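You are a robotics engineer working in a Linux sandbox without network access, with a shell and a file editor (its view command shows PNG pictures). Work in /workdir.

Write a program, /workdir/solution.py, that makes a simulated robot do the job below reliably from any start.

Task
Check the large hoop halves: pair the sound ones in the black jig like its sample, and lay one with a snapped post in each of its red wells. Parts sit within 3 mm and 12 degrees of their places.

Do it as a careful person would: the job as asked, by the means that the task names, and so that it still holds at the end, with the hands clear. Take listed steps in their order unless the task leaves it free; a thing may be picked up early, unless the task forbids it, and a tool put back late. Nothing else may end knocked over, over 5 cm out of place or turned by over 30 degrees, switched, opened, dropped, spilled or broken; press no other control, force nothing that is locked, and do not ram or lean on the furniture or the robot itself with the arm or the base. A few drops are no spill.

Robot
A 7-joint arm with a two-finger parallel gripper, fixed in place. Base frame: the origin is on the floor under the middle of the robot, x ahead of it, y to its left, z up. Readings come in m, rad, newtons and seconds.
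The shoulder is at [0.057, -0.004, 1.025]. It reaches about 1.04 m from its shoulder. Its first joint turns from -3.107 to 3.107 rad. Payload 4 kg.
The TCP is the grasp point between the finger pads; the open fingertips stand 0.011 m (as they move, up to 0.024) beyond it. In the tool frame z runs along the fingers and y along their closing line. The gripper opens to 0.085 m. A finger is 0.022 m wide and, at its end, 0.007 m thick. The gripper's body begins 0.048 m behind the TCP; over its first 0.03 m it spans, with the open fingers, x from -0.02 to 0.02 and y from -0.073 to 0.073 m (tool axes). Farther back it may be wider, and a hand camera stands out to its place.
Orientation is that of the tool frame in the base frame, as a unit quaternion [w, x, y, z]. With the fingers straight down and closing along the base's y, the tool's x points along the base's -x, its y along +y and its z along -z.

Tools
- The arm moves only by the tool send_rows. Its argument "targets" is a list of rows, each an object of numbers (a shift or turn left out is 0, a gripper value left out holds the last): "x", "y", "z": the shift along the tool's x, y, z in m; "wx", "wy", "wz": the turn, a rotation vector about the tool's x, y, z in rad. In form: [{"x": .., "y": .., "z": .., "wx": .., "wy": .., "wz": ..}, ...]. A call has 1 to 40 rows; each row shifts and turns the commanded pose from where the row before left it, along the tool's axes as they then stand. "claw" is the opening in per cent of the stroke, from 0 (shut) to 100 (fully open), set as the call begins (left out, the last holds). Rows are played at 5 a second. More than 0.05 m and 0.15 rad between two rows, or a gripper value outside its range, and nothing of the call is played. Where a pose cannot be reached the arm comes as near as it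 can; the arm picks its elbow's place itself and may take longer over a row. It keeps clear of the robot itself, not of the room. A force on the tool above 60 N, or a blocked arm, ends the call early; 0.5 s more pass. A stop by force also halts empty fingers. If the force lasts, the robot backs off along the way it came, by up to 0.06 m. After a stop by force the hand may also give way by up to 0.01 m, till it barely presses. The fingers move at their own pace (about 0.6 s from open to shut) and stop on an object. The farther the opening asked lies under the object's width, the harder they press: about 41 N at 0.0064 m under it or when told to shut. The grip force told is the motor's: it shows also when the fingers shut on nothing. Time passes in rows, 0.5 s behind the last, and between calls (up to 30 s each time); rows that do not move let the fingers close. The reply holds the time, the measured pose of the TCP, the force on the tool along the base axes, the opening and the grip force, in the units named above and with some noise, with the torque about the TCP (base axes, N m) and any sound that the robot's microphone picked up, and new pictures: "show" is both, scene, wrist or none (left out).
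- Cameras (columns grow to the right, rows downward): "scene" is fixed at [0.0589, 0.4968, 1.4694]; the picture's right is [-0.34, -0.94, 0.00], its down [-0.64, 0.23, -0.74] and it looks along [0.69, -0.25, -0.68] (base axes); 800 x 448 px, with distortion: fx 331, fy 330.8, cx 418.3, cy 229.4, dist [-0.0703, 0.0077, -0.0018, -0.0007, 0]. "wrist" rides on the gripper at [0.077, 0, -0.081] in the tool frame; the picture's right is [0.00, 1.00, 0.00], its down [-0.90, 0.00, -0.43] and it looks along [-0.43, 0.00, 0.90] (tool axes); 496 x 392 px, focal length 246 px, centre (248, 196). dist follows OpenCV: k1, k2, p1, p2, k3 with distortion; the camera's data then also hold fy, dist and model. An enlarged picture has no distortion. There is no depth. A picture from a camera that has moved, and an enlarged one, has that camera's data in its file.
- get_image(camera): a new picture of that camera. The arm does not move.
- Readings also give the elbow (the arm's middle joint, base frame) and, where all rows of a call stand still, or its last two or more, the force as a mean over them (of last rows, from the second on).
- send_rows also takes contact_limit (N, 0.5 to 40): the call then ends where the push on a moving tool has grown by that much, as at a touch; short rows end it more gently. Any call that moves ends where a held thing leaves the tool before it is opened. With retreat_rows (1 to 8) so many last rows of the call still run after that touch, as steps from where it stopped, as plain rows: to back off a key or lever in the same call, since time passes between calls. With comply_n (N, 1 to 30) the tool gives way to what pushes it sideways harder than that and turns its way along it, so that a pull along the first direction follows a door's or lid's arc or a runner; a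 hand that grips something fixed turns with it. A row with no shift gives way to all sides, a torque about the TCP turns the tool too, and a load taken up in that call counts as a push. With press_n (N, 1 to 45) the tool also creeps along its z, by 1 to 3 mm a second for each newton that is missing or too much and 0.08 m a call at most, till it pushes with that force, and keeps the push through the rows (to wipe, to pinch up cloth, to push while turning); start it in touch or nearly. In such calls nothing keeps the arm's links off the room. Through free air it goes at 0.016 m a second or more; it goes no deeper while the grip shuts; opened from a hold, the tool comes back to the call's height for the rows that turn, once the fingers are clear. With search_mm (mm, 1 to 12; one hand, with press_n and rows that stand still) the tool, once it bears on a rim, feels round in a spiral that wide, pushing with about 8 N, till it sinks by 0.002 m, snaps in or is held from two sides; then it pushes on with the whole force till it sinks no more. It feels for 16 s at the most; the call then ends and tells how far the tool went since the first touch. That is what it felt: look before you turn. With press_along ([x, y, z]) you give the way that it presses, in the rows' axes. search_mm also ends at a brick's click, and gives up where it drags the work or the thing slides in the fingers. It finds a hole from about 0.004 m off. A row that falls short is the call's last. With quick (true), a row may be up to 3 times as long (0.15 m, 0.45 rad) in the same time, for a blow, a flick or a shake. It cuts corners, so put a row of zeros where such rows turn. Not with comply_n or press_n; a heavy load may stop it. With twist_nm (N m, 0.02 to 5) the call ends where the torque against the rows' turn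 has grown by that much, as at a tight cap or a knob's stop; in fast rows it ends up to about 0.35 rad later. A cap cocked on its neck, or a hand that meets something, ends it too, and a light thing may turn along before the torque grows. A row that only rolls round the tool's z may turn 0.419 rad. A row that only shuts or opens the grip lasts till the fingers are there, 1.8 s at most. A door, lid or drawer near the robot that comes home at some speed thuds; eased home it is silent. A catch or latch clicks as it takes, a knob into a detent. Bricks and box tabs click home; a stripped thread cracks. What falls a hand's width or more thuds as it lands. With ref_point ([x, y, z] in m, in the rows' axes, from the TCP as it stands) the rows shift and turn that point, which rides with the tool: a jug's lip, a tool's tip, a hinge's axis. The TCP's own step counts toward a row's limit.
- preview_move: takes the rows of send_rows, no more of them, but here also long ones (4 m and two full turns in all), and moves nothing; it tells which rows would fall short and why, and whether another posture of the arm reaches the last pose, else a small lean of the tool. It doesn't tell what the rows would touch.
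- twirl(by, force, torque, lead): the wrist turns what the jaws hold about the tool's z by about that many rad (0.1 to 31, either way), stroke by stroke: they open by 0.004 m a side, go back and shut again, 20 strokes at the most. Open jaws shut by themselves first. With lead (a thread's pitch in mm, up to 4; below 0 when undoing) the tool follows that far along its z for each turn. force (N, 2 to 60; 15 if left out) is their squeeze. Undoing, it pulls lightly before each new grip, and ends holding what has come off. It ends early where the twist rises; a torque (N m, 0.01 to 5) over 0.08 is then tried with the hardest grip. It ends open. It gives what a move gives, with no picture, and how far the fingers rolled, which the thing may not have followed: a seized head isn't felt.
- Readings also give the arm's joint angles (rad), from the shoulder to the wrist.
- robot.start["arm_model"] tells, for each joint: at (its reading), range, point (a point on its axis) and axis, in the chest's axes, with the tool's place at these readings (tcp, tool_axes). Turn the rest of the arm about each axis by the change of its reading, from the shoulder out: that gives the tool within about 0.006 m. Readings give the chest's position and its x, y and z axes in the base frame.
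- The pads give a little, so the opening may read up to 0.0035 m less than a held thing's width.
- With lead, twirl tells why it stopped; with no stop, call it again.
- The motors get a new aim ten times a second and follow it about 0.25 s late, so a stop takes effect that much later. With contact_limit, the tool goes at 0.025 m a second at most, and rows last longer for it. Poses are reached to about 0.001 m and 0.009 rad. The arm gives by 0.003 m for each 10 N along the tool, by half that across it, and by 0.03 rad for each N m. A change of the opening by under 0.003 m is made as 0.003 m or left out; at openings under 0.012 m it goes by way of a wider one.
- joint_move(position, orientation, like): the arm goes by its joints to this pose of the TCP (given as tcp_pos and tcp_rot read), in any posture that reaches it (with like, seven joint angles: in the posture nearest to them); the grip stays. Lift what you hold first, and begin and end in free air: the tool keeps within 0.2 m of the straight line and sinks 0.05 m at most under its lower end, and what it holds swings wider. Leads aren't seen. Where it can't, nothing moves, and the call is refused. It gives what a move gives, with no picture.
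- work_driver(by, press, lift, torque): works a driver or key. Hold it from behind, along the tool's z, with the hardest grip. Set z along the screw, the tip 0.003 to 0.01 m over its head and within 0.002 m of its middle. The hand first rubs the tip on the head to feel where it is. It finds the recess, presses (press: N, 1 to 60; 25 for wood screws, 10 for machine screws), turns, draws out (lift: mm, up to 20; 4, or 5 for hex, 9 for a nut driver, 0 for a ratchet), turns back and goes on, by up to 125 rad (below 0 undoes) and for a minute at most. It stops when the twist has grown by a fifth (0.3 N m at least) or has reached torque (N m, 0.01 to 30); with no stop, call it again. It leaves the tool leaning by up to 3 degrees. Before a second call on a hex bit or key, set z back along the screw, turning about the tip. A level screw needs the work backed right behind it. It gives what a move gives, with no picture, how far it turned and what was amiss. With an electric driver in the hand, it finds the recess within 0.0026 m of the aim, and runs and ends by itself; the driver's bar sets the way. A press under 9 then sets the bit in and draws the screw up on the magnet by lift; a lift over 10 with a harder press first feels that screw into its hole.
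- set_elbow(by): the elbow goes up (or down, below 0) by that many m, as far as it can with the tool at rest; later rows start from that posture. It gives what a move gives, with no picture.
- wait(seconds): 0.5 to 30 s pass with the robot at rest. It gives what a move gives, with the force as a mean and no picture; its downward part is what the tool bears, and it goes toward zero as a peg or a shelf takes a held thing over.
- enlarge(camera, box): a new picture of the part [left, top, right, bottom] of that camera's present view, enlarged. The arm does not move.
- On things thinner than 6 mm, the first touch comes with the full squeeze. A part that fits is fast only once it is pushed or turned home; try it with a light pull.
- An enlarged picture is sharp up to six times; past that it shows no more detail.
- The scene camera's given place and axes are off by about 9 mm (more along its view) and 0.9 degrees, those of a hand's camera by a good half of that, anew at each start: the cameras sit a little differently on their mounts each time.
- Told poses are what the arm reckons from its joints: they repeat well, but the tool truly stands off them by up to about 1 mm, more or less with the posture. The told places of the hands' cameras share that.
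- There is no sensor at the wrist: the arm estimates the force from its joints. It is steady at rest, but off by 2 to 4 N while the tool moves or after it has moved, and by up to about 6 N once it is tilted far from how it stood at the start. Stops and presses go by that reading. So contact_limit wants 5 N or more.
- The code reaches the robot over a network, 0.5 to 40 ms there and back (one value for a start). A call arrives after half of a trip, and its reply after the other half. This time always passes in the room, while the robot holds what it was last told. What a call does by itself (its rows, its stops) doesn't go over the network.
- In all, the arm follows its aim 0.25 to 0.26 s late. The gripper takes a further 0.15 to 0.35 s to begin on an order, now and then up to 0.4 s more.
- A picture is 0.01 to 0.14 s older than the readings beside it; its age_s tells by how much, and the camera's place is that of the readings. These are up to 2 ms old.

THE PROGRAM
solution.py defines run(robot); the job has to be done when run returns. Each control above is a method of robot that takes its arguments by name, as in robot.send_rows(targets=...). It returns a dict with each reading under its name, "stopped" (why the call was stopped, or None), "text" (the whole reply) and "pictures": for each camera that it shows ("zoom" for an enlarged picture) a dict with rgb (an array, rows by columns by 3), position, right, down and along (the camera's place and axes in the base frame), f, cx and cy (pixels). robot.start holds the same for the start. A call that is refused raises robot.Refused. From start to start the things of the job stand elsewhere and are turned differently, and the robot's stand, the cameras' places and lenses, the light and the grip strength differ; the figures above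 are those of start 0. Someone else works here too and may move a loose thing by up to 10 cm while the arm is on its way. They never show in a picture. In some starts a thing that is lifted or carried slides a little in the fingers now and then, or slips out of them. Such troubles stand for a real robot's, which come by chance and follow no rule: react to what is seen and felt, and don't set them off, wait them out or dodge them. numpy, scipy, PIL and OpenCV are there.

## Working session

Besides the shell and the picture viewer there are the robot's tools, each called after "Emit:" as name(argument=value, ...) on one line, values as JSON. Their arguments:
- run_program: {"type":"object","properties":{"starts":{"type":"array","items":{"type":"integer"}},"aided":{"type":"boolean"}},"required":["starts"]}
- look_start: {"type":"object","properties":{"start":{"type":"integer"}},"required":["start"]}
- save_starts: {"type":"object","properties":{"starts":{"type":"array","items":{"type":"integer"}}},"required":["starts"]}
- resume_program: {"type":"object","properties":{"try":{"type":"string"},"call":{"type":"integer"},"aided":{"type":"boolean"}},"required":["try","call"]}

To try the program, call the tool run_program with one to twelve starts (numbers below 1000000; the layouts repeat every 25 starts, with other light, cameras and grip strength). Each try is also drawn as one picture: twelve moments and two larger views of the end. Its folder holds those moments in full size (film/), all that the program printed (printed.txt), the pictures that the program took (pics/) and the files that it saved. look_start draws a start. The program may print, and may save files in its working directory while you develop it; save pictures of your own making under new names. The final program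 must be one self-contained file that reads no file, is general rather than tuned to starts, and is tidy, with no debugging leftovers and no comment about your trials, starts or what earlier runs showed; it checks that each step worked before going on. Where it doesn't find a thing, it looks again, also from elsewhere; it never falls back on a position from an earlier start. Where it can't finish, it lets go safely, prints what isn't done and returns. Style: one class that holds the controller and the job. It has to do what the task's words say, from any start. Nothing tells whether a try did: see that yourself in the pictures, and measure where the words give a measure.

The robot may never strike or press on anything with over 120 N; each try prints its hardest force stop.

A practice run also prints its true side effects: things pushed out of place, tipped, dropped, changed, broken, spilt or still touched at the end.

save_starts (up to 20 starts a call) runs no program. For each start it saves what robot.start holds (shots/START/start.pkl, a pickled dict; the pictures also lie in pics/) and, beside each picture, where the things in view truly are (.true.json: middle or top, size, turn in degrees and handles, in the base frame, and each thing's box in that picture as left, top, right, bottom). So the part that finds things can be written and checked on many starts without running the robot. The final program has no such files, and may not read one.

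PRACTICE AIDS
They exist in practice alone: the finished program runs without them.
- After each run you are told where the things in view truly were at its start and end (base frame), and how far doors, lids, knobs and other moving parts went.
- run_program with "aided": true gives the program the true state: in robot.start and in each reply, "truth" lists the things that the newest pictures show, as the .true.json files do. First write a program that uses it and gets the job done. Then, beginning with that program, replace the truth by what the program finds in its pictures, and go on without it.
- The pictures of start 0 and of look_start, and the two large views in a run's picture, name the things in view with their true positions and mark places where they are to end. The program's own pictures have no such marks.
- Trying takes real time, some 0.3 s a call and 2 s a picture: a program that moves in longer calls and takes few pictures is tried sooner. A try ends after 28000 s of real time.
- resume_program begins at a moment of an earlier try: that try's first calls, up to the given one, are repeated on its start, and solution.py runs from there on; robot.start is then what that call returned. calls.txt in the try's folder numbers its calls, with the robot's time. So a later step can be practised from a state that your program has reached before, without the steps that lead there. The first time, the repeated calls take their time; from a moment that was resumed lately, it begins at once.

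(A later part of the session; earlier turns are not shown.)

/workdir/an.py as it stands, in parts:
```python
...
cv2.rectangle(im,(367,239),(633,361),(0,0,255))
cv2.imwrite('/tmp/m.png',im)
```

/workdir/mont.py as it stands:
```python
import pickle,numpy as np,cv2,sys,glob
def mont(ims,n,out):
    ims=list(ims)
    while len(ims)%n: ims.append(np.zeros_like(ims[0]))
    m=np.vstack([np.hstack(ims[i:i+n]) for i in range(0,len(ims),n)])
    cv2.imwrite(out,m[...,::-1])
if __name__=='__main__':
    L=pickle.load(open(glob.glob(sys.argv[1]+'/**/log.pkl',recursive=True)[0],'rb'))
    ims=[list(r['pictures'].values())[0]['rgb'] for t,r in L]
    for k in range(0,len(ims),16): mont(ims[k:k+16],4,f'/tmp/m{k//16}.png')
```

View /tmp/part.png

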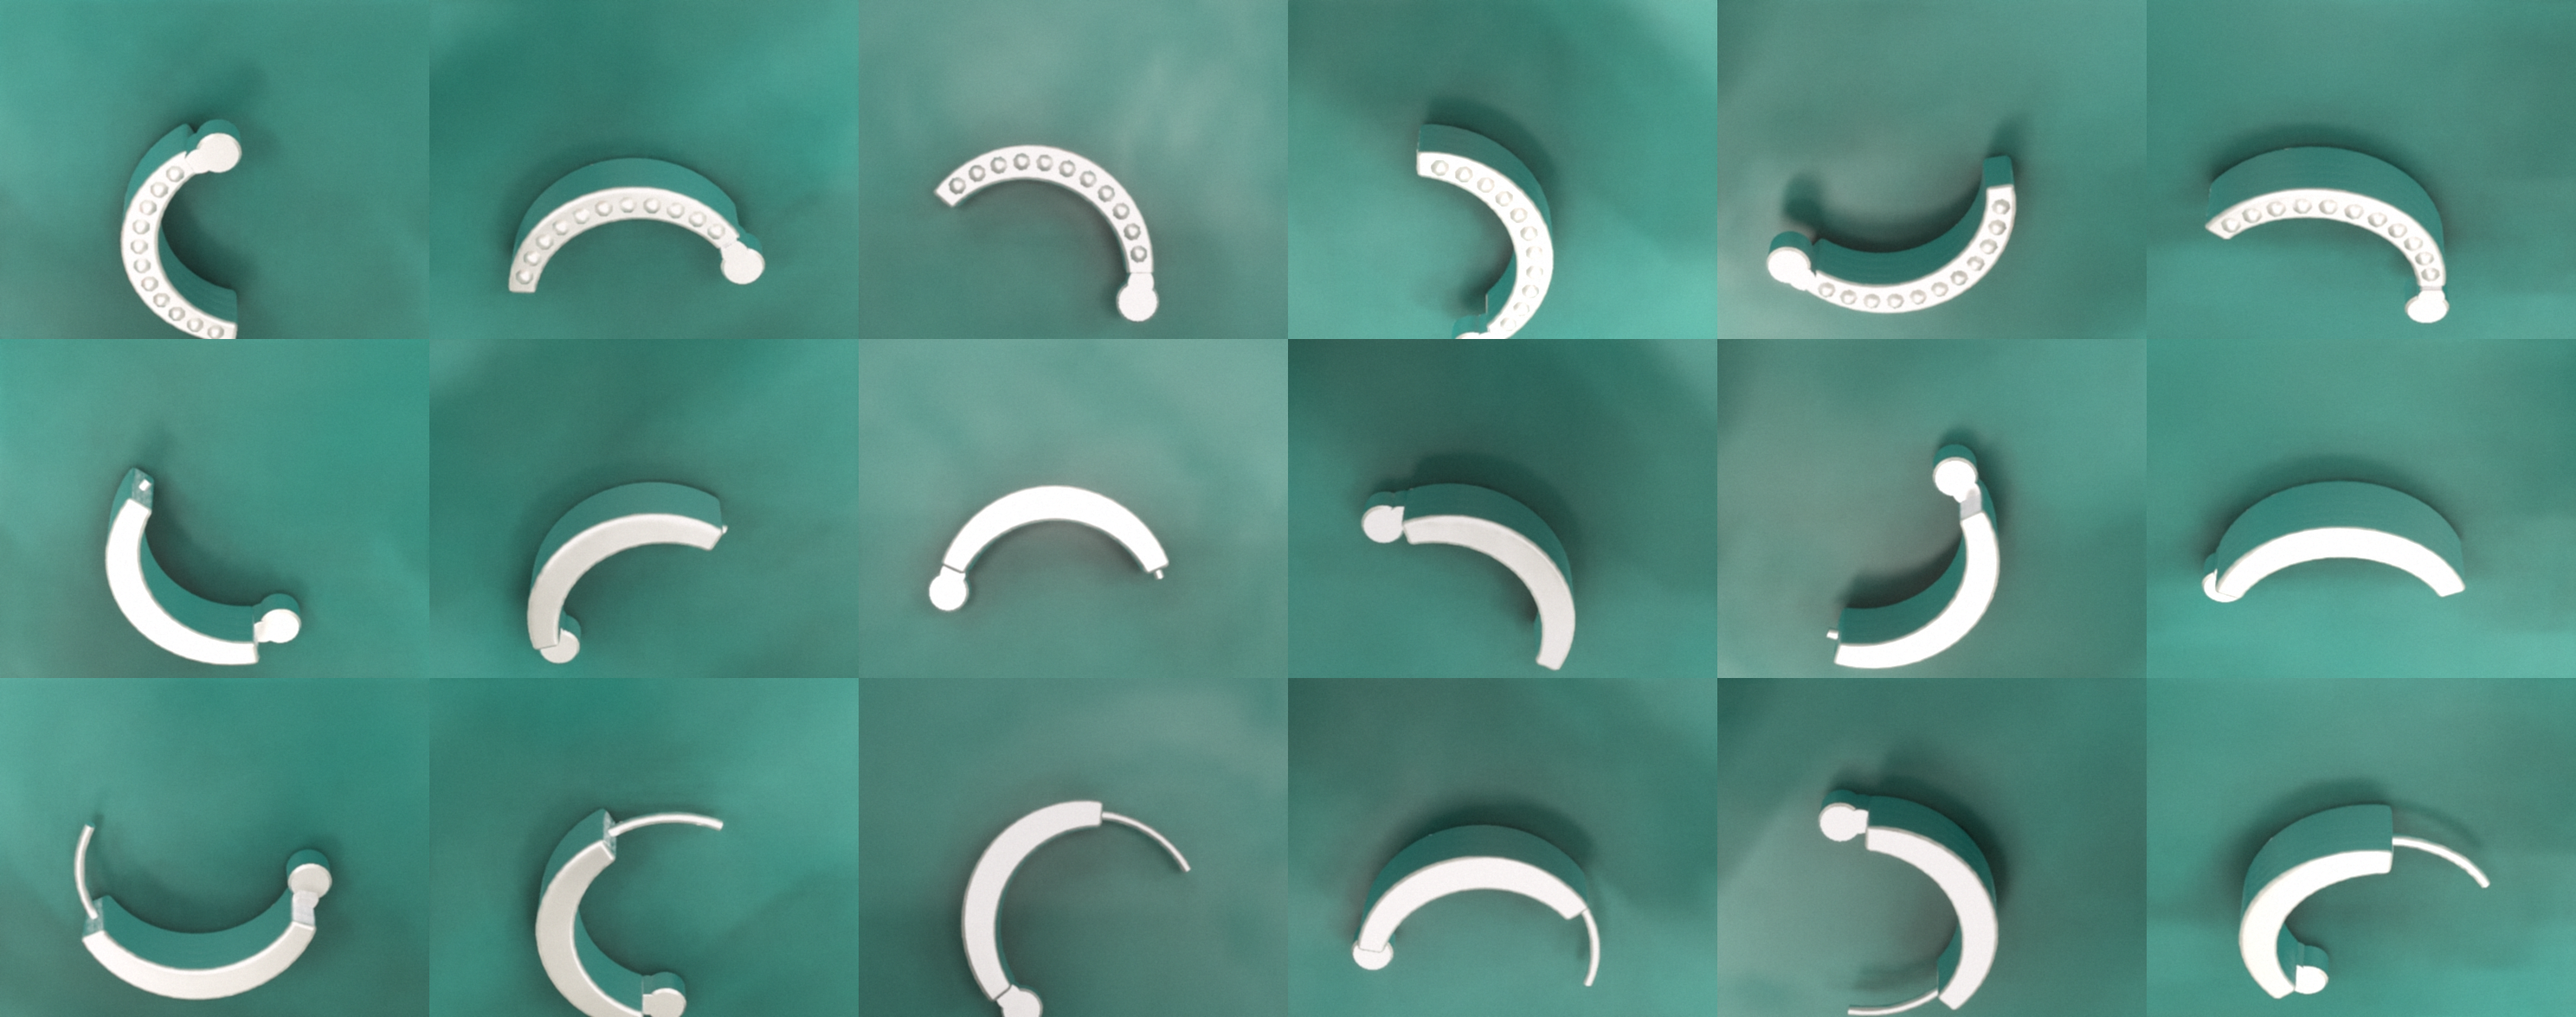

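View /tmp/top.png

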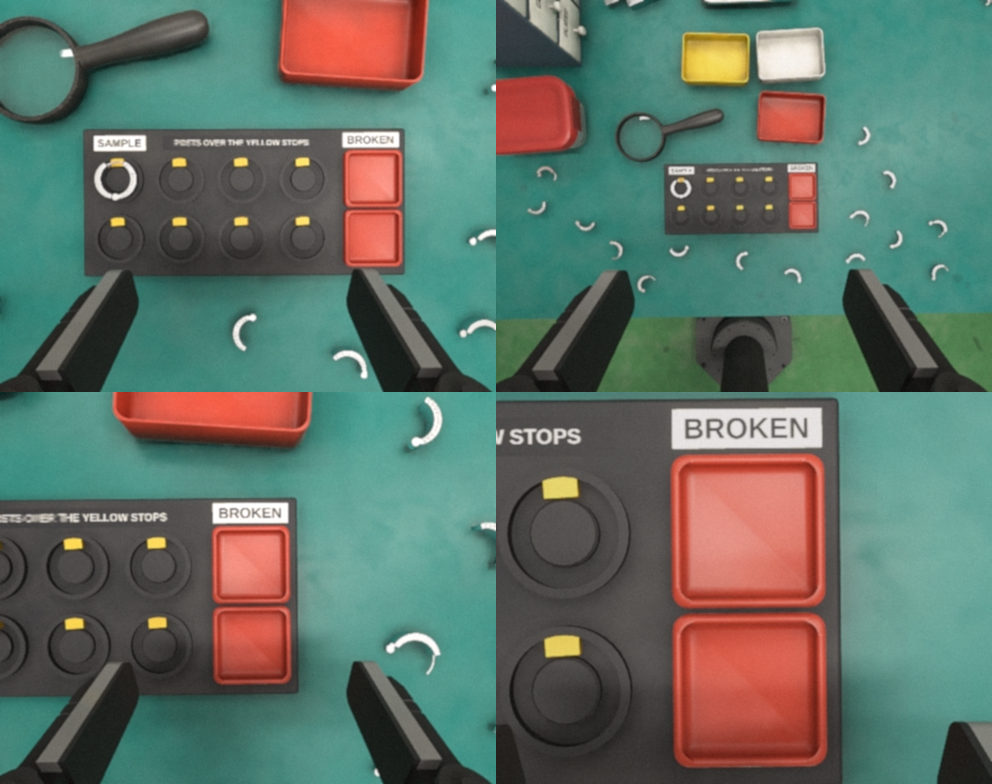

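```bash
cd /workdir; cat > cal0.py <<'E'
import pickle,numpy as np,cv2
from scipy.optimize import least_squares
from scipy.spatial.transform import Rotation as Ro
np.set_printoptions(suppress=True,linewidth=160)
L=pickle.load(open('runs/005_start1/log.pkl','rb'))
pic=lambda r:list(r['pictures'].values())[0]
def cam(c,e):
    R=np.array([c['right'],c['down'],c['along']]).T
    return c['position']+R@e[:3],R@Ro.from_rotvec(e[3:6]).as_matrix()
def proj(c,e,P):
    p,R=cam(c,e);d=(P-p)@R
    return d[...,:2]/d[...,2:]*c['f']+[c['cx']-.5,c['cy']-.5]
def back(c,e,uv,z):
    p,R=cam(c,e);d=np.c_[(uv-[c['cx']-.5,c['cy']-.5])/c['f'],np.ones(len(uv))]@R.T
    return p+d*((z-p[2])/d[:,2])[:,None]
def rect(c,e,o,yaw,z,half=.022,res=.00005):
    n=int(round(2*half/res));g=(np.arange(n)-n/2+.5)*res
    X,Y=np.meshgrid(g,-g);cs,sn=np.cos(yaw),np.sin(yaw)
    P=np.stack([o[0]+cs*X-sn*Y,o[1]+sn*X+cs*Y,np.full_like(X,z)],-1)
    uv=proj(c,e,P).astype(np.float32)
    return cv2.remap(c['rgb'],uv[...,0],uv[...,1],cv2.INTER_LINEAR)
obs=[]
for t,r in L:
    if t not in('full','top','nest','well','sample'):continue
    c=pic(r);im=c['rgb'].astype(float);y=np.minimum(im[...,0],im[...,1])-im[...,2]
    n,lab,st,ce=cv2.connectedComponentsWithStats((y>45).astype(np.uint8))
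    for i in range(1,n):
        x0,y0,w,h,a=st[i]
        if x0<3 or y0<3 or x0+w>493 or y0+h>389: continue
        m=cv2.dilate((lab==i).astype(np.uint8),np.ones((3,3)))>0
        top=np.percentile(im[...,0][lab==i],80)
        wt=np.clip((im[...,0]/top-.62)/.16,0,1)*m
        vv,uu=np.nonzero(wt);P=back(c,np.zeros(6),np.c_[uu,vv],.771)
        area=wt.sum()*np.linalg.norm(np.cross(*(back(c,np.zeros(6),ce[i]+np.array([[1,0],[0,1]]),.771)-back(c,np.zeros(6),ce[i][None],.771))))*1e6
        uv=np.array([(wt[vv,uu]*uu).sum(),(wt[vv,uu]*vv).sum()])/wt.sum()
        P=back(c,np.zeros(6),uv[None],.771)[0]
        k=(int(round((P[0]-.657)/.048)),int(round((P[1]+.045)/.048)))
        if 40<area<90 and k!=(1,3) and 0<=k[0]<2: obs.append((c,k,uv,t,area))
keys=sorted({o[1] for o in obs})
def res(x):
    P=x[6:].reshape(-1,3)
    return np.concatenate([(proj(c,x[:6],P[keys.index(k)])-uv)/c['f']*np.linalg.norm(c['position']-P[keys.index(k)])*1000 for c,k,uv,t,a in obs])
x0=np.r_[np.zeros(6),np.array([[.657+.048*a,-.045+.048*b,.771] for a,b in keys]).ravel()]
s=least_squares(res,x0,loss='soft_l1',f_scale=.2,x_scale=.001)
E=s.x[:6];S=s.x[6:].reshape(-1,3)
if __name__=='__main__':
    print(len(obs),E.round(4),'\n',S.round(4),res(s.x).std())
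    r=res(s.x).reshape(-1,2);last=None
    for o,q in zip(obs,r):
        if o[0] is not last: print('\n',o[3],end=' ');last=o[0]
        print(q.round(2),int(o[4]),end=' ')
E
python3 cal0.py
```

```text
116 [ 0.0028 -0.0055  0.0202  0.0019  0.0017  0.005 ] 
 [[ 0.6593 -0.0471  0.7686]
 [ 0.6593 -0.0471  0.7687]
 [ 0.6593  0.0029  0.7686]
 [ 0.6593  0.0529  0.7685]
 [ 0.6593  0.1029  0.7684]
 [ 0.7131 -0.0814  0.745 ]
 [ 0.7073 -0.0471  0.7685]
 [ 0.7073  0.0029  0.7685]
 [ 0.7073  0.0529  0.7684]] 0.2192292174296998

 full [-0.01  0.01] 75 [-0.18  0.01] 75 [-0.13 -0.04] 76 [-0.15 -0.08] 78 [ 0.02 -0.08] 75 [ 0.04 -0.15] 76 [ 0.   -0.07] 75 
 nest [ 0.06 -0.13] 71 
 full [0.24 0.07] 81 [0.32 0.05] 83 [0.25 0.09] 83 [0.23 0.05] 83 [0.25 0.12] 85 
 nest [0.21 0.05] 80 
 full [ 0.07 -0.08] 84 [ 0.01 -0.11] 83 [ 0.   -0.06] 86 [ 0.1  -0.06] 84 [0.03 0.02] 86 [0.23 0.  ] 84 [ 0.05 -0.01] 86 
 sample [0.16 0.  ] 80 
 nest [0.03 0.02] 83 
 full [-0.14 -0.26] 78 [-0.03 -0.2 ] 78 [-0.19 -0.11] 78 [-0.1  -0.08] 78 [-0.21 -0.02] 79 [-0.21  0.1 ] 79 [-0.22  0.16] 80 
 nest [-0.26 -0.05] 75 
 full [ 0.06 -0.06] 80 [ 0.04 -0.08] 81 [ 0.13 -0.06] 81 [ 0.2  -0.06] 79 [ 0.34 -0.24] 79 [ 0.07 -0.13] 80 [ 0.14 -0.15] 81 
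 nest [ 0.17 -0.14] 77 
 full [-0.08 -0.05] 82 [-0.02 -0.03] 80 [-0.02  0.03] 78 [-0.18  0.07] 78 [-1.89  0.36] 54 
 nest [-1.93  0.28] 52 
 full [0.08 0.19] 78 [0.05 0.16] 80 [0.03 0.15] 80 [0.05 0.1 ] 80 [0.07 0.07] 80 [0.06 0.11] 80 [0.   0.14] 80 
 nest [-0.01  0.01] 79 
 full [-0.2  -0.07] 81 [-0.14 -0.  ] 78 [-0.31 -0.02] 76 [-0.16 -0.05] 77 [-0.25 -0.06] 74 [-0.33 -0.  ] 75 [-0.21 -0.1 ] 79 
 nest [-0.16 -0.12] 73 
 full [0.11 0.04] 78 [0.05 0.01] 78 [0.32 0.1 ] 77 [0.04 0.04] 76 [0.05 0.02] 75 
 nest [0.13 0.05] 73 
 full [0.11 0.03] 75 [ 0.19 -0.01] 77 [ 0.19 -0.05] 76 [-0.02  0.07] 80 [ 0.17 -0.04] 76 [ 0.14 -0.17] 76 [ 0.18 -0.21] 74 
 nest [ 0.21 -0.11] 72 
 full [0.08 0.01] 79 [-0.03  0.05] 80 [0.02 0.2 ] 80 [-0.03  0.05] 79 [-0.03  0.11] 80 [-0.02  0.17] 81 
 nest [0.13 0.15] 75 
 full [ 0.05 -0.03] 81 [ 0.01 -0.05] 81 [-0.05 -0.04] 84 [ 0.1  -0.08] 84 [ 0.   -0.08] 82 [0.01 0.03] 85 [0. 0.] 85 
 nest [0.07 0.  ] 79 
 full [-0.4   0.15] 83 [-0.26  0.1 ] 83 [0.04 0.15] 83 [-0.25  0.06] 86 [ 0.01 -0.03] 89 [-0.19  0.12] 88 
 nest [-0.21  0.16] 80 
 top [-0.24 -0.12] 78 [-0.1  -0.11] 78 [-0.03 -0.18] 78 [-0.02 -0.17] 75 [-0.16 -0.15] 75 [-0.2  -0.08] 76 [-0.   -0.12] 78 
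 top [ 0.09 -0.19] 84 [-0.03  0.07] 83 [0.01 0.01] 86 [0.09 0.07] 85 [0.02 0.17] 80 [-0.04  0.06] 81 
 top [0.07 0.12] 79 [0.02 0.09] 78 [-0.01  0.09] 79 [-0.03  0.07] 78 
 well [-0.11  0.05] 78 [-0.16  0.05] 77 
```

```bash
cd /workdir; cat > geo.py <<'E'
from cal0 import *
from mont import mont
def grid(im):
    im=im.copy();n=im.shape[0]
    for k in range(-20,21,5):
        p=int(n/2+k*20);ov=im.copy()
        cv2.line(ov,(p,0),(p,n),(255,0,0),1);cv2.line(ov,(0,p),(n,p),(255,0,0),1);im=cv2.addWeighted(im,.5,ov,.5,0)
        cv2.putText(im,str(k),(p+2,12),0,.45,(255,255,0));cv2.putText(im,str(-k),(2,p-2),0,.45,(255,255,0))
    return im
if __name__=='__main__':
    sa=[pic(r) for t,r in L if t=='sample'];ne=[pic(r) for t,r in L if t=='nest']
    g=lambda im:np.clip((im.astype(float)-30)*4,0,255).astype(np.uint8)
    ims=[grid(rect(sa[5],E,(.695,.103),-np.pi/2,.774)),grid(g(rect(ne[6],E,(.647,.053),-np.pi/2,.7685))),grid(rect(sa[1],E,(.695,.103),-np.pi/2,.774)),grid(g(rect(ne[4],E,(.647,.053),-np.pi/2,.7685)))]
    mont(ims,2,'/tmp/m.png')
E
python3 geo.py
```

```text
(no output)
```

View /tmp/m.png

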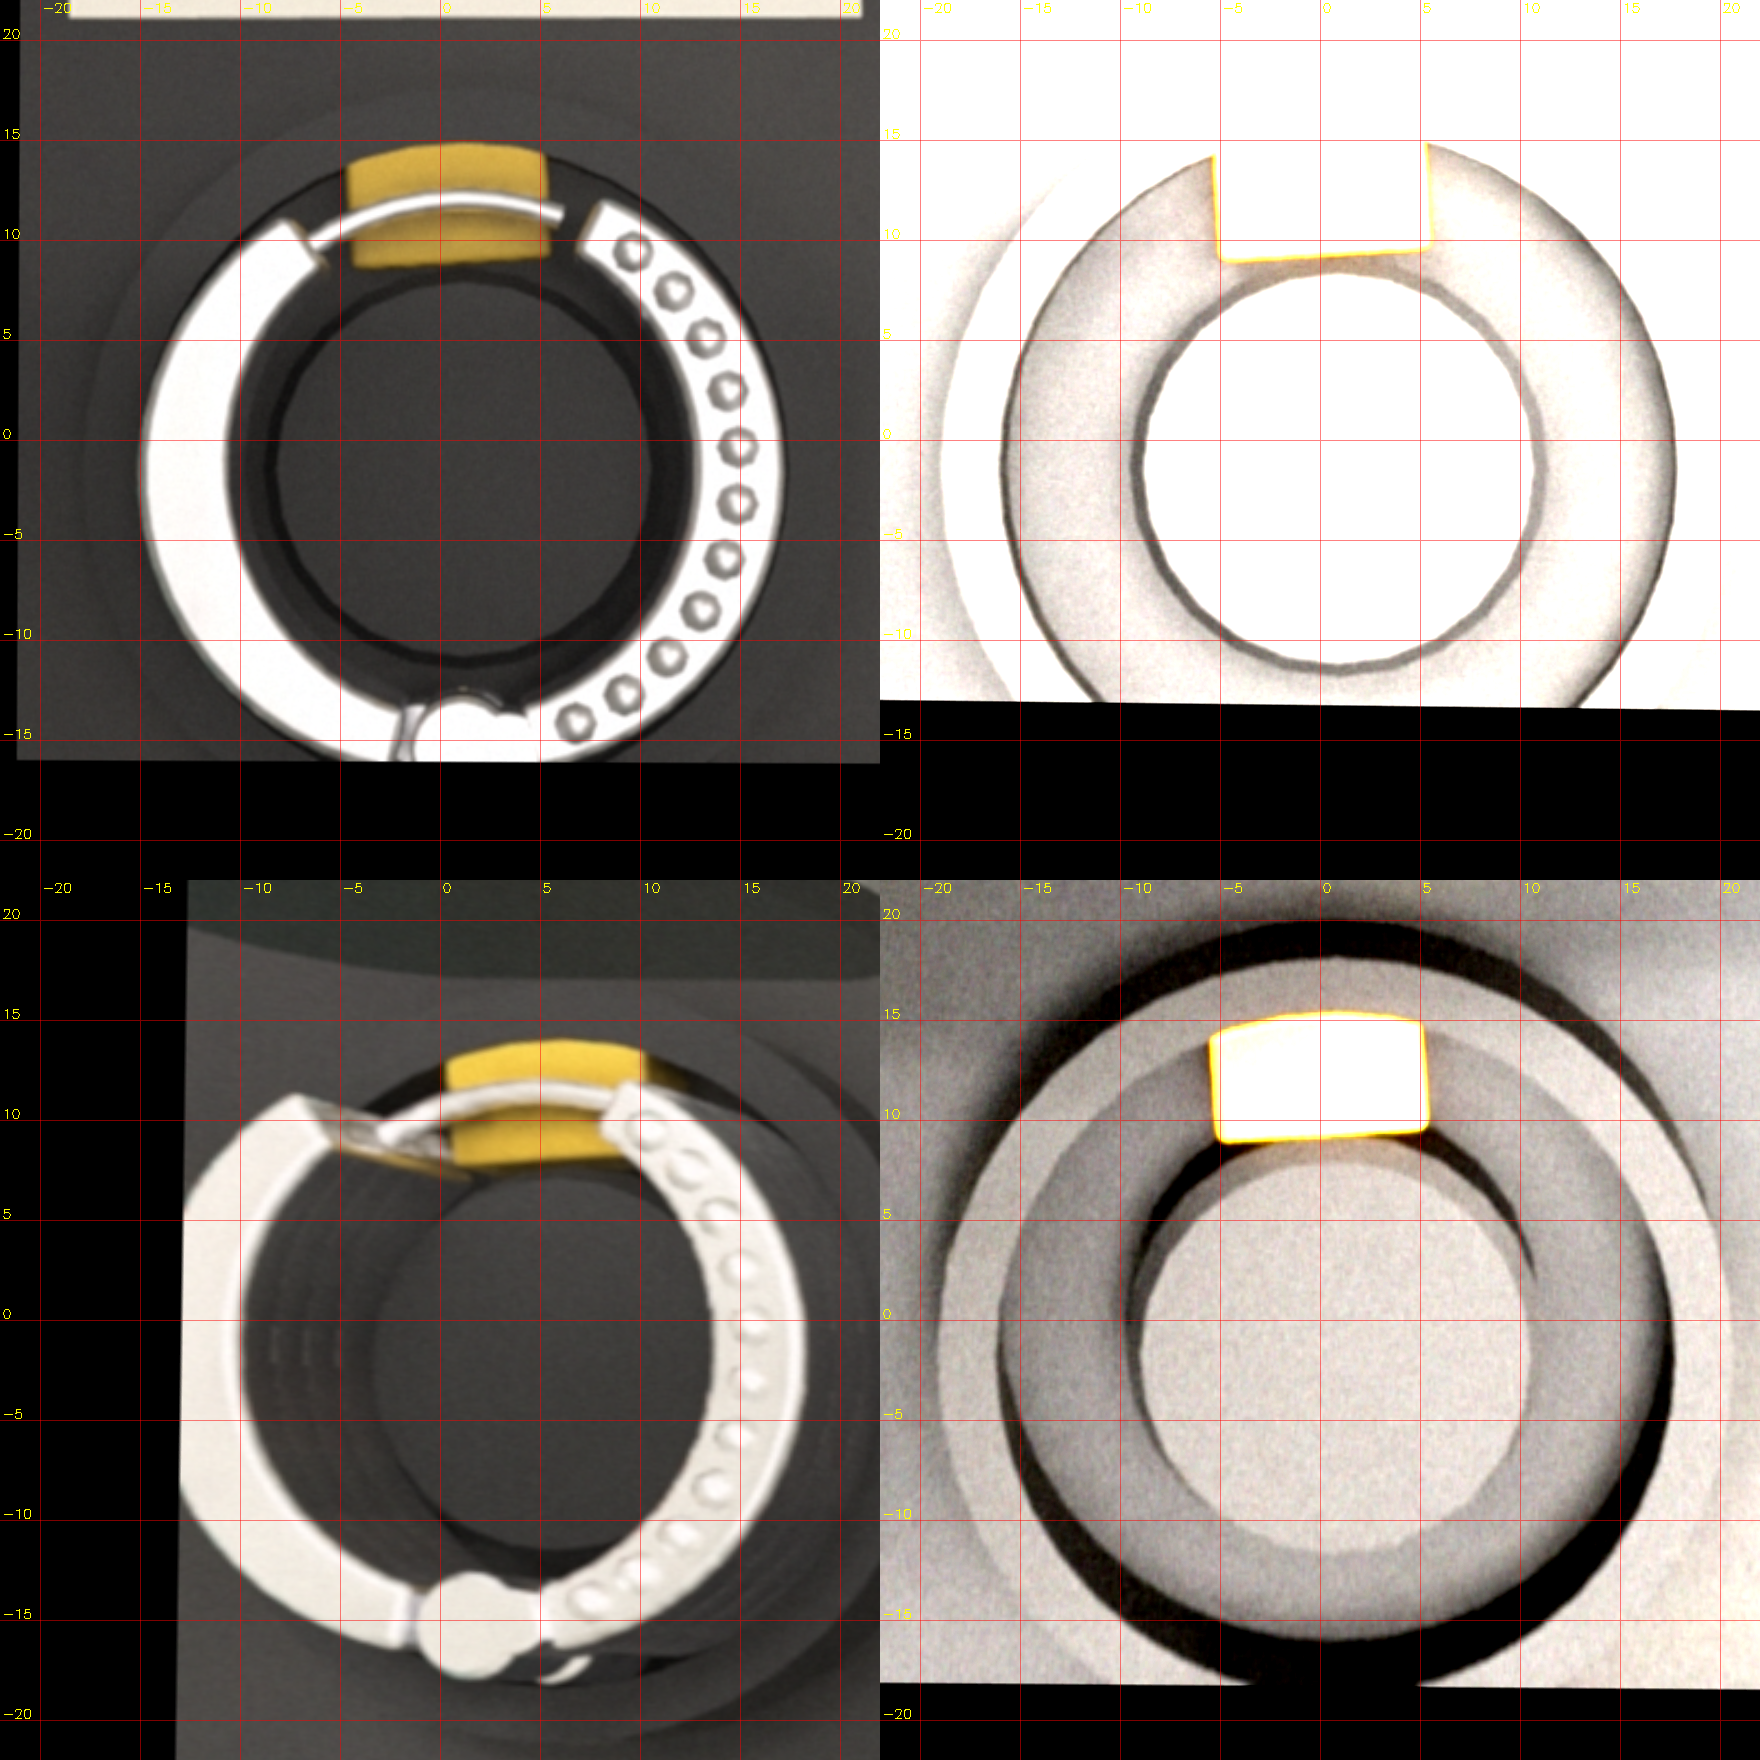

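```bash
cd /workdir; cat > geo2.py <<'E'
from geo import *
from scipy.ndimage import map_coordinates
pa=[pic(r) for t,r in L if t=='part']
# params: x y yaw ztop zknuckle a0 a1 w0 w1 R rk
def outline(q,side):
    x,y,yaw,zt,zk,a0,a1,w0,w1,R,rk=q
    t=np.linspace(.04,.96,30);a=np.radians(a0+(a1-a0)*t);w=w0+w1*np.sin(np.pi*t)
    u=np.c_[side*np.sin(a),-np.cos(a)]
    P=[u*(R+w)[:,None],u*(R-w)[:,None]];N=[u,-u]
    for aa,sg in ((a1,1),)+(((a0,-1),) if side<0 else ()):
        aa=np.radians(aa);e=np.array([side*np.sin(aa),-np.cos(aa)]);P.append(np.outer(R+np.linspace(-.8,.8,5),e));N.append(np.tile(sg*np.array([side*np.cos(aa),np.sin(aa)]),(5,1)))
    n=sum(map(len,P))
    b=np.radians(np.linspace(60,300,16));k=np.c_[side*np.cos(b),np.sin(b)];P.append(k*rk+[0,-R]);N.append(k)
    P=np.vstack(P);N=np.vstack(N);z=np.r_[np.full(n,zt),np.full(16,zk)]
    Rm=Ro.from_euler('z',yaw,degrees=True).as_matrix()
    return (np.c_[P,z]@Rm.T+[x,y,0])/1000,np.c_[N,0*z]@Rm.T
def edges(c,P,N,span):
    s=np.linspace(-span,span,41);Q=P[:,None]+N[:,None]*s[None,:,None]/1000
    uv=proj(c,E,Q);g=map_coordinates(cv2.GaussianBlur(c['rgb'][...,0].astype(float),(0,0),.7),[uv[...,1],uv[...,0]],order=1,cval=np.nan)
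    hi=g[:,:10].max(1);lo=g[:,-8:].mean(1);ok=hi-lo>70
    off=(np.clip((g-lo[:,None])/(hi-lo+1e-6)[:,None]*4-1.5,0,1)[:,::-1]);off=np.maximum.accumulate(off,axis=1).sum(1)-20.5
    return ok,P+N*(off*span/20/1000)[:,None]
def fit(views,q,side):
    q=np.array(q,float);sh=np.zeros(2*len(views))
    for span in (2,2,1.2,.8,.6,.6):
        P,N=outline(q,side);ob=[]
        for i,c in enumerate(views):
            ok,Q=edges(c,P+np.r_[sh[2*i:2*i+2],0]/1000,N,span);ob.append((c,ok,proj(c,E,Q[ok])))
        def res(x):
            P,N=outline(x[:11],side);out=[x[11:]*.5]
            for i,(c,ok,uv) in enumerate(ob):
                out.append(((back(c,E,uv,P[ok,2])-P[ok]-np.r_[x[11+2*i:13+2*i],0]/1000)*N[ok]).sum(1)*1000)
            return np.concatenate(out)
        s=least_squares(res,np.r_[q,sh],loss='cauchy',f_scale=.15);q=s.x[:11];sh=s.x[11:]
    print(q.round(2),np.median(np.abs(s.fun)).round(3),sh.round(2));return q
def init(c,yaw,off):
    return (np.array(c)*1000-Ro.from_euler('z',yaw,degrees=True).apply([*off,0])[:2]).tolist()+[yaw]
qc=fit(pa[0:6],init([.543,-.087],-14,(6.8,-1.6))+[767.6,767.6,15,152,1.5,.7,14,2.7],1)
qb=fit(pa[6:12],init([.568,-.196],169,(-6.8,-2))+[767.6,763.6,14,145,1.5,.7,14,2.7],-1)
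qp=fit(pa[12:18],init([.532,.167],-130,(-5.6,-1.1))+[767.6,763.6,14,145,1.5,.7,14,2.7],-1)
sa=[pic(r) for t,r in L if t=='sample']
fit(sa,[693.6,102.1,-90,773.6,773.6,15,152,1.5,.7,14,2.7],1)
fit(sa,[693.6,102.1,-90,773.6,773.6,14,145,1.5,.7,14,2.7],-1)
f=lambda c,q,z:grid(rect(c,E,q[:2]/1000,np.radians(q[2]),z/1000))[60:820,60:820]
mont([f(pa[2],qc,qc[3]),f(pa[8],qb,qb[3]),f(pa[14],qp,764),f(pa[12],qp,764),f(pa[17],qp,764),f(pa[4],qc,qc[3])],3,'/tmp/m.png')
E
python3 geo2.py
```

```text
[535.83 -83.67 -12.49 767.28 768.05  60.35 148.64   1.89   0.23  14.19   2.57] 0.063 [-0.11 -0.05  0.07 -0.08  0.05 -0.07 -0.08  0.26  0.    0.57  0.06 -0.08]
[ 561.12 -196.39  169.07  767.8   763.71   13.49  145.39    1.57    0.62   13.97    2.58] 0.044 [-0.33 -0.28 -0.02 -0.14  0.02  0.05  0.06 -0.08 -0.01  0.37  0.12  0.19]
[ 528.38  162.47 -129.72  767.86  763.75   13.4   145.55    1.53    0.66   13.95    2.58] 0.041 [-0.12 -0.32  0.   -0.01 -0.37 -0.32  0.07  0.11  0.15  0.24  0.06  0.07]
[693.53 102.06 -90.03 772.85 773.51  11.17 152.42   1.5    0.68  13.97   2.58] 0.049 [ 0.02  0.06  0.21 -0.08 -0.09 -0.14 -0.07  0.03  0.02  0.17 -0.1  -0.19 -0.03 -0.04 -0.17 -0.33  0.12  0.08 -0.01  0.08  0.07  0.08  0.   -0.07  0.07  0.27]
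[693.54 102.07 -89.87 773.45 773.4   -3.28 145.32   1.51   0.63  13.98   2.58] 0.061 [ 0.    0.11  0.17 -0.26 -0.   -0.25 -0.06  0.   -0.06  0.18 -0.13 -0.18 -0.03  0.01 -0.12 -0.37  0.1   0.12 -0.06  0.2   0.05  0.07  0.05 -0.14  0.11  0.29]
```

View /tmp/m.png

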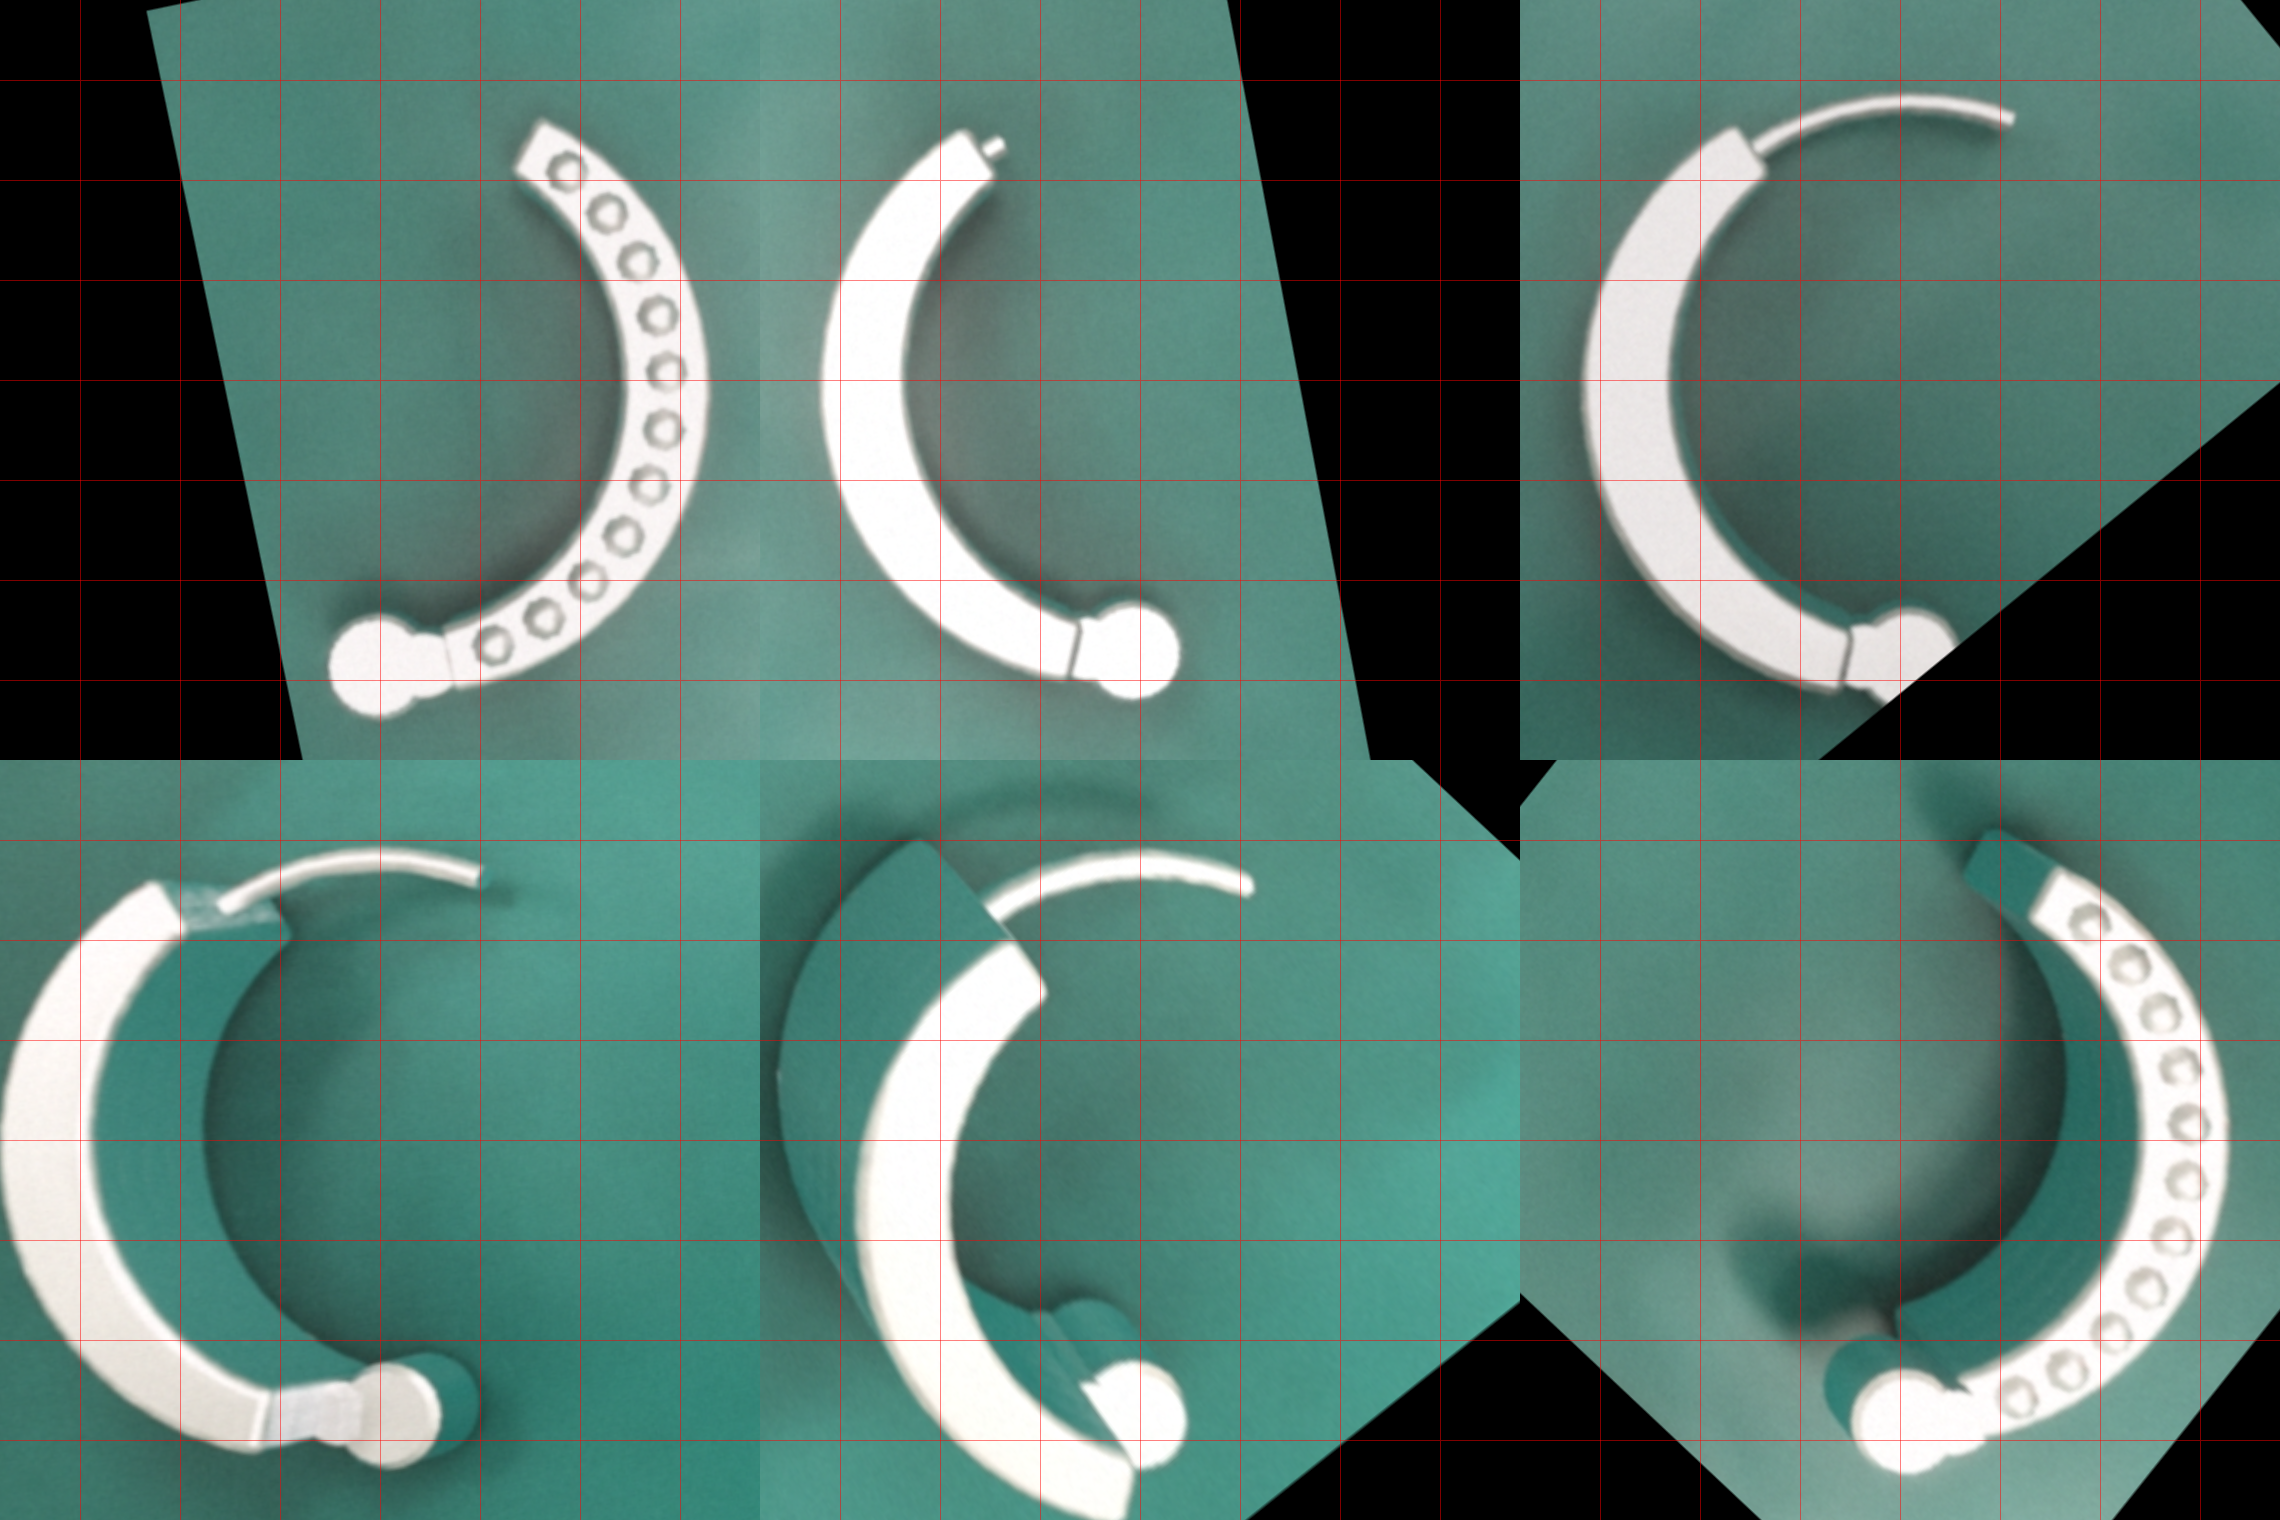

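```bash
cd /workdir; cat shots/10/pics/000_wrist.true.json | cut -c1-2500; echo; python3 - <<'E'
import pickle,json,cv2,numpy as np
from mont import mont
ims=[]
for s in (10,15,5,7,4,12):
    im=pickle.load(open(f'shots/{s}/start.pkl','rb'))['pictures']['scene']['rgb']
    ims.append(im)
mont(ims,2,'/tmp/m.png')
from geo import *
w=[pic(r) for t,r in L if t=='well'][0]
L0=pickle.load(open('runs/003_start1/log.pkl','rb'));w2=[pic(r) for t,r in L0 if t=='well'][0]
mont([grid(rect(c,E,(.6745,-.1),-np.pi/2,z,half=.066,res=.00015)) for c,z in((w,.766),(w2,.766))],2,'/tmp/m1.png')
E
```

```text
{"time_s": 0.0, "things": [{"name": "black pairing jig", "centre": [0.575, 0.15, 0.767], "size": [0.266, 0.122, 0.014], "yaw": -90.0, "tilt": 0, "foot_top_z": [0.76, 0.774], "box": [318, 173, 474, 231]}, {"name": "beaded catch half", "centre": [0.465, 0.268, 0.764], "size": [0.019, 0.03, 0.008], "yaw": 143.0, "tilt": 0, "foot_top_z": [0.76, 0.768], "box": [470, 139, 484, 156]}, {"name": "post half", "centre": [0.471, 0.188, 0.764], "size": [0.021, 0.031, 0.008], "yaw": 75.0, "tilt": 0, "foot_top_z": [0.76, 0.768], "box": [420, 141, 439, 159]}, {"name": "beaded catch half", "centre": [0.471, 0.109, 0.764], "size": [0.019, 0.03, 0.008], "yaw": -99.0, "tilt": 0, "foot_top_z": [0.76, 0.768], "box": [376, 142, 392, 158]}, {"name": "post half", "centre": [0.423, 0.037, 0.764], "size": [0.021, 0.031, 0.008], "yaw": 81.0, "tilt": 0, "foot_top_z": [0.76, 0.768], "box": [338, 111, 355, 131]}, {"name": "beaded catch half", "centre": [0.622, -0.066, 0.764], "size": [0.019, 0.03, 0.008], "yaw": -84.0, "tilt": 0, "foot_top_z": [0.76, 0.768], "box": [272, 218, 281, 232]}, {"name": "post half", "centre": [0.697, -0.037, 0.764], "size": [0.021, 0.031, 0.008], "yaw": -47.0, "tilt": 0, "foot_top_z": [0.76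, 0.768], "box": [282, 249, 295, 262]}, {"name": "beaded catch half", "centre": [0.488, -0.217, 0.764], "size": [0.019, 0.03, 0.008], "yaw": 104.0, "tilt": 0, "foot_top_z": [0.76, 0.768], "box": [191, 150, 201, 169]}, {"name": "broken hoop half", "centre": [0.457, -0.038, 0.764], "size": [0.019, 0.029, 0.008], "yaw": 92.0, "tilt": 0, "foot_top_z": [0.76, 0.768], "box": [292, 133, 303, 150]}, {"name": "post half", "centre": [0.513, -0.028, 0.764], "size": [0.021, 0.031, 0.008], "yaw": 140.0, "tilt": 0, "foot_top_z": [0.76, 0.768], "box": [294, 163, 310, 179]}, {"name": "beaded catch half", "centre": [0.514, -0.17, 0.764], "size": [0.019, 0.03, 0.008], "yaw": 62.0, "tilt": 0, "foot_top_z": [0.76, 0.768], "box": [214, 166, 228, 180]}]}
```

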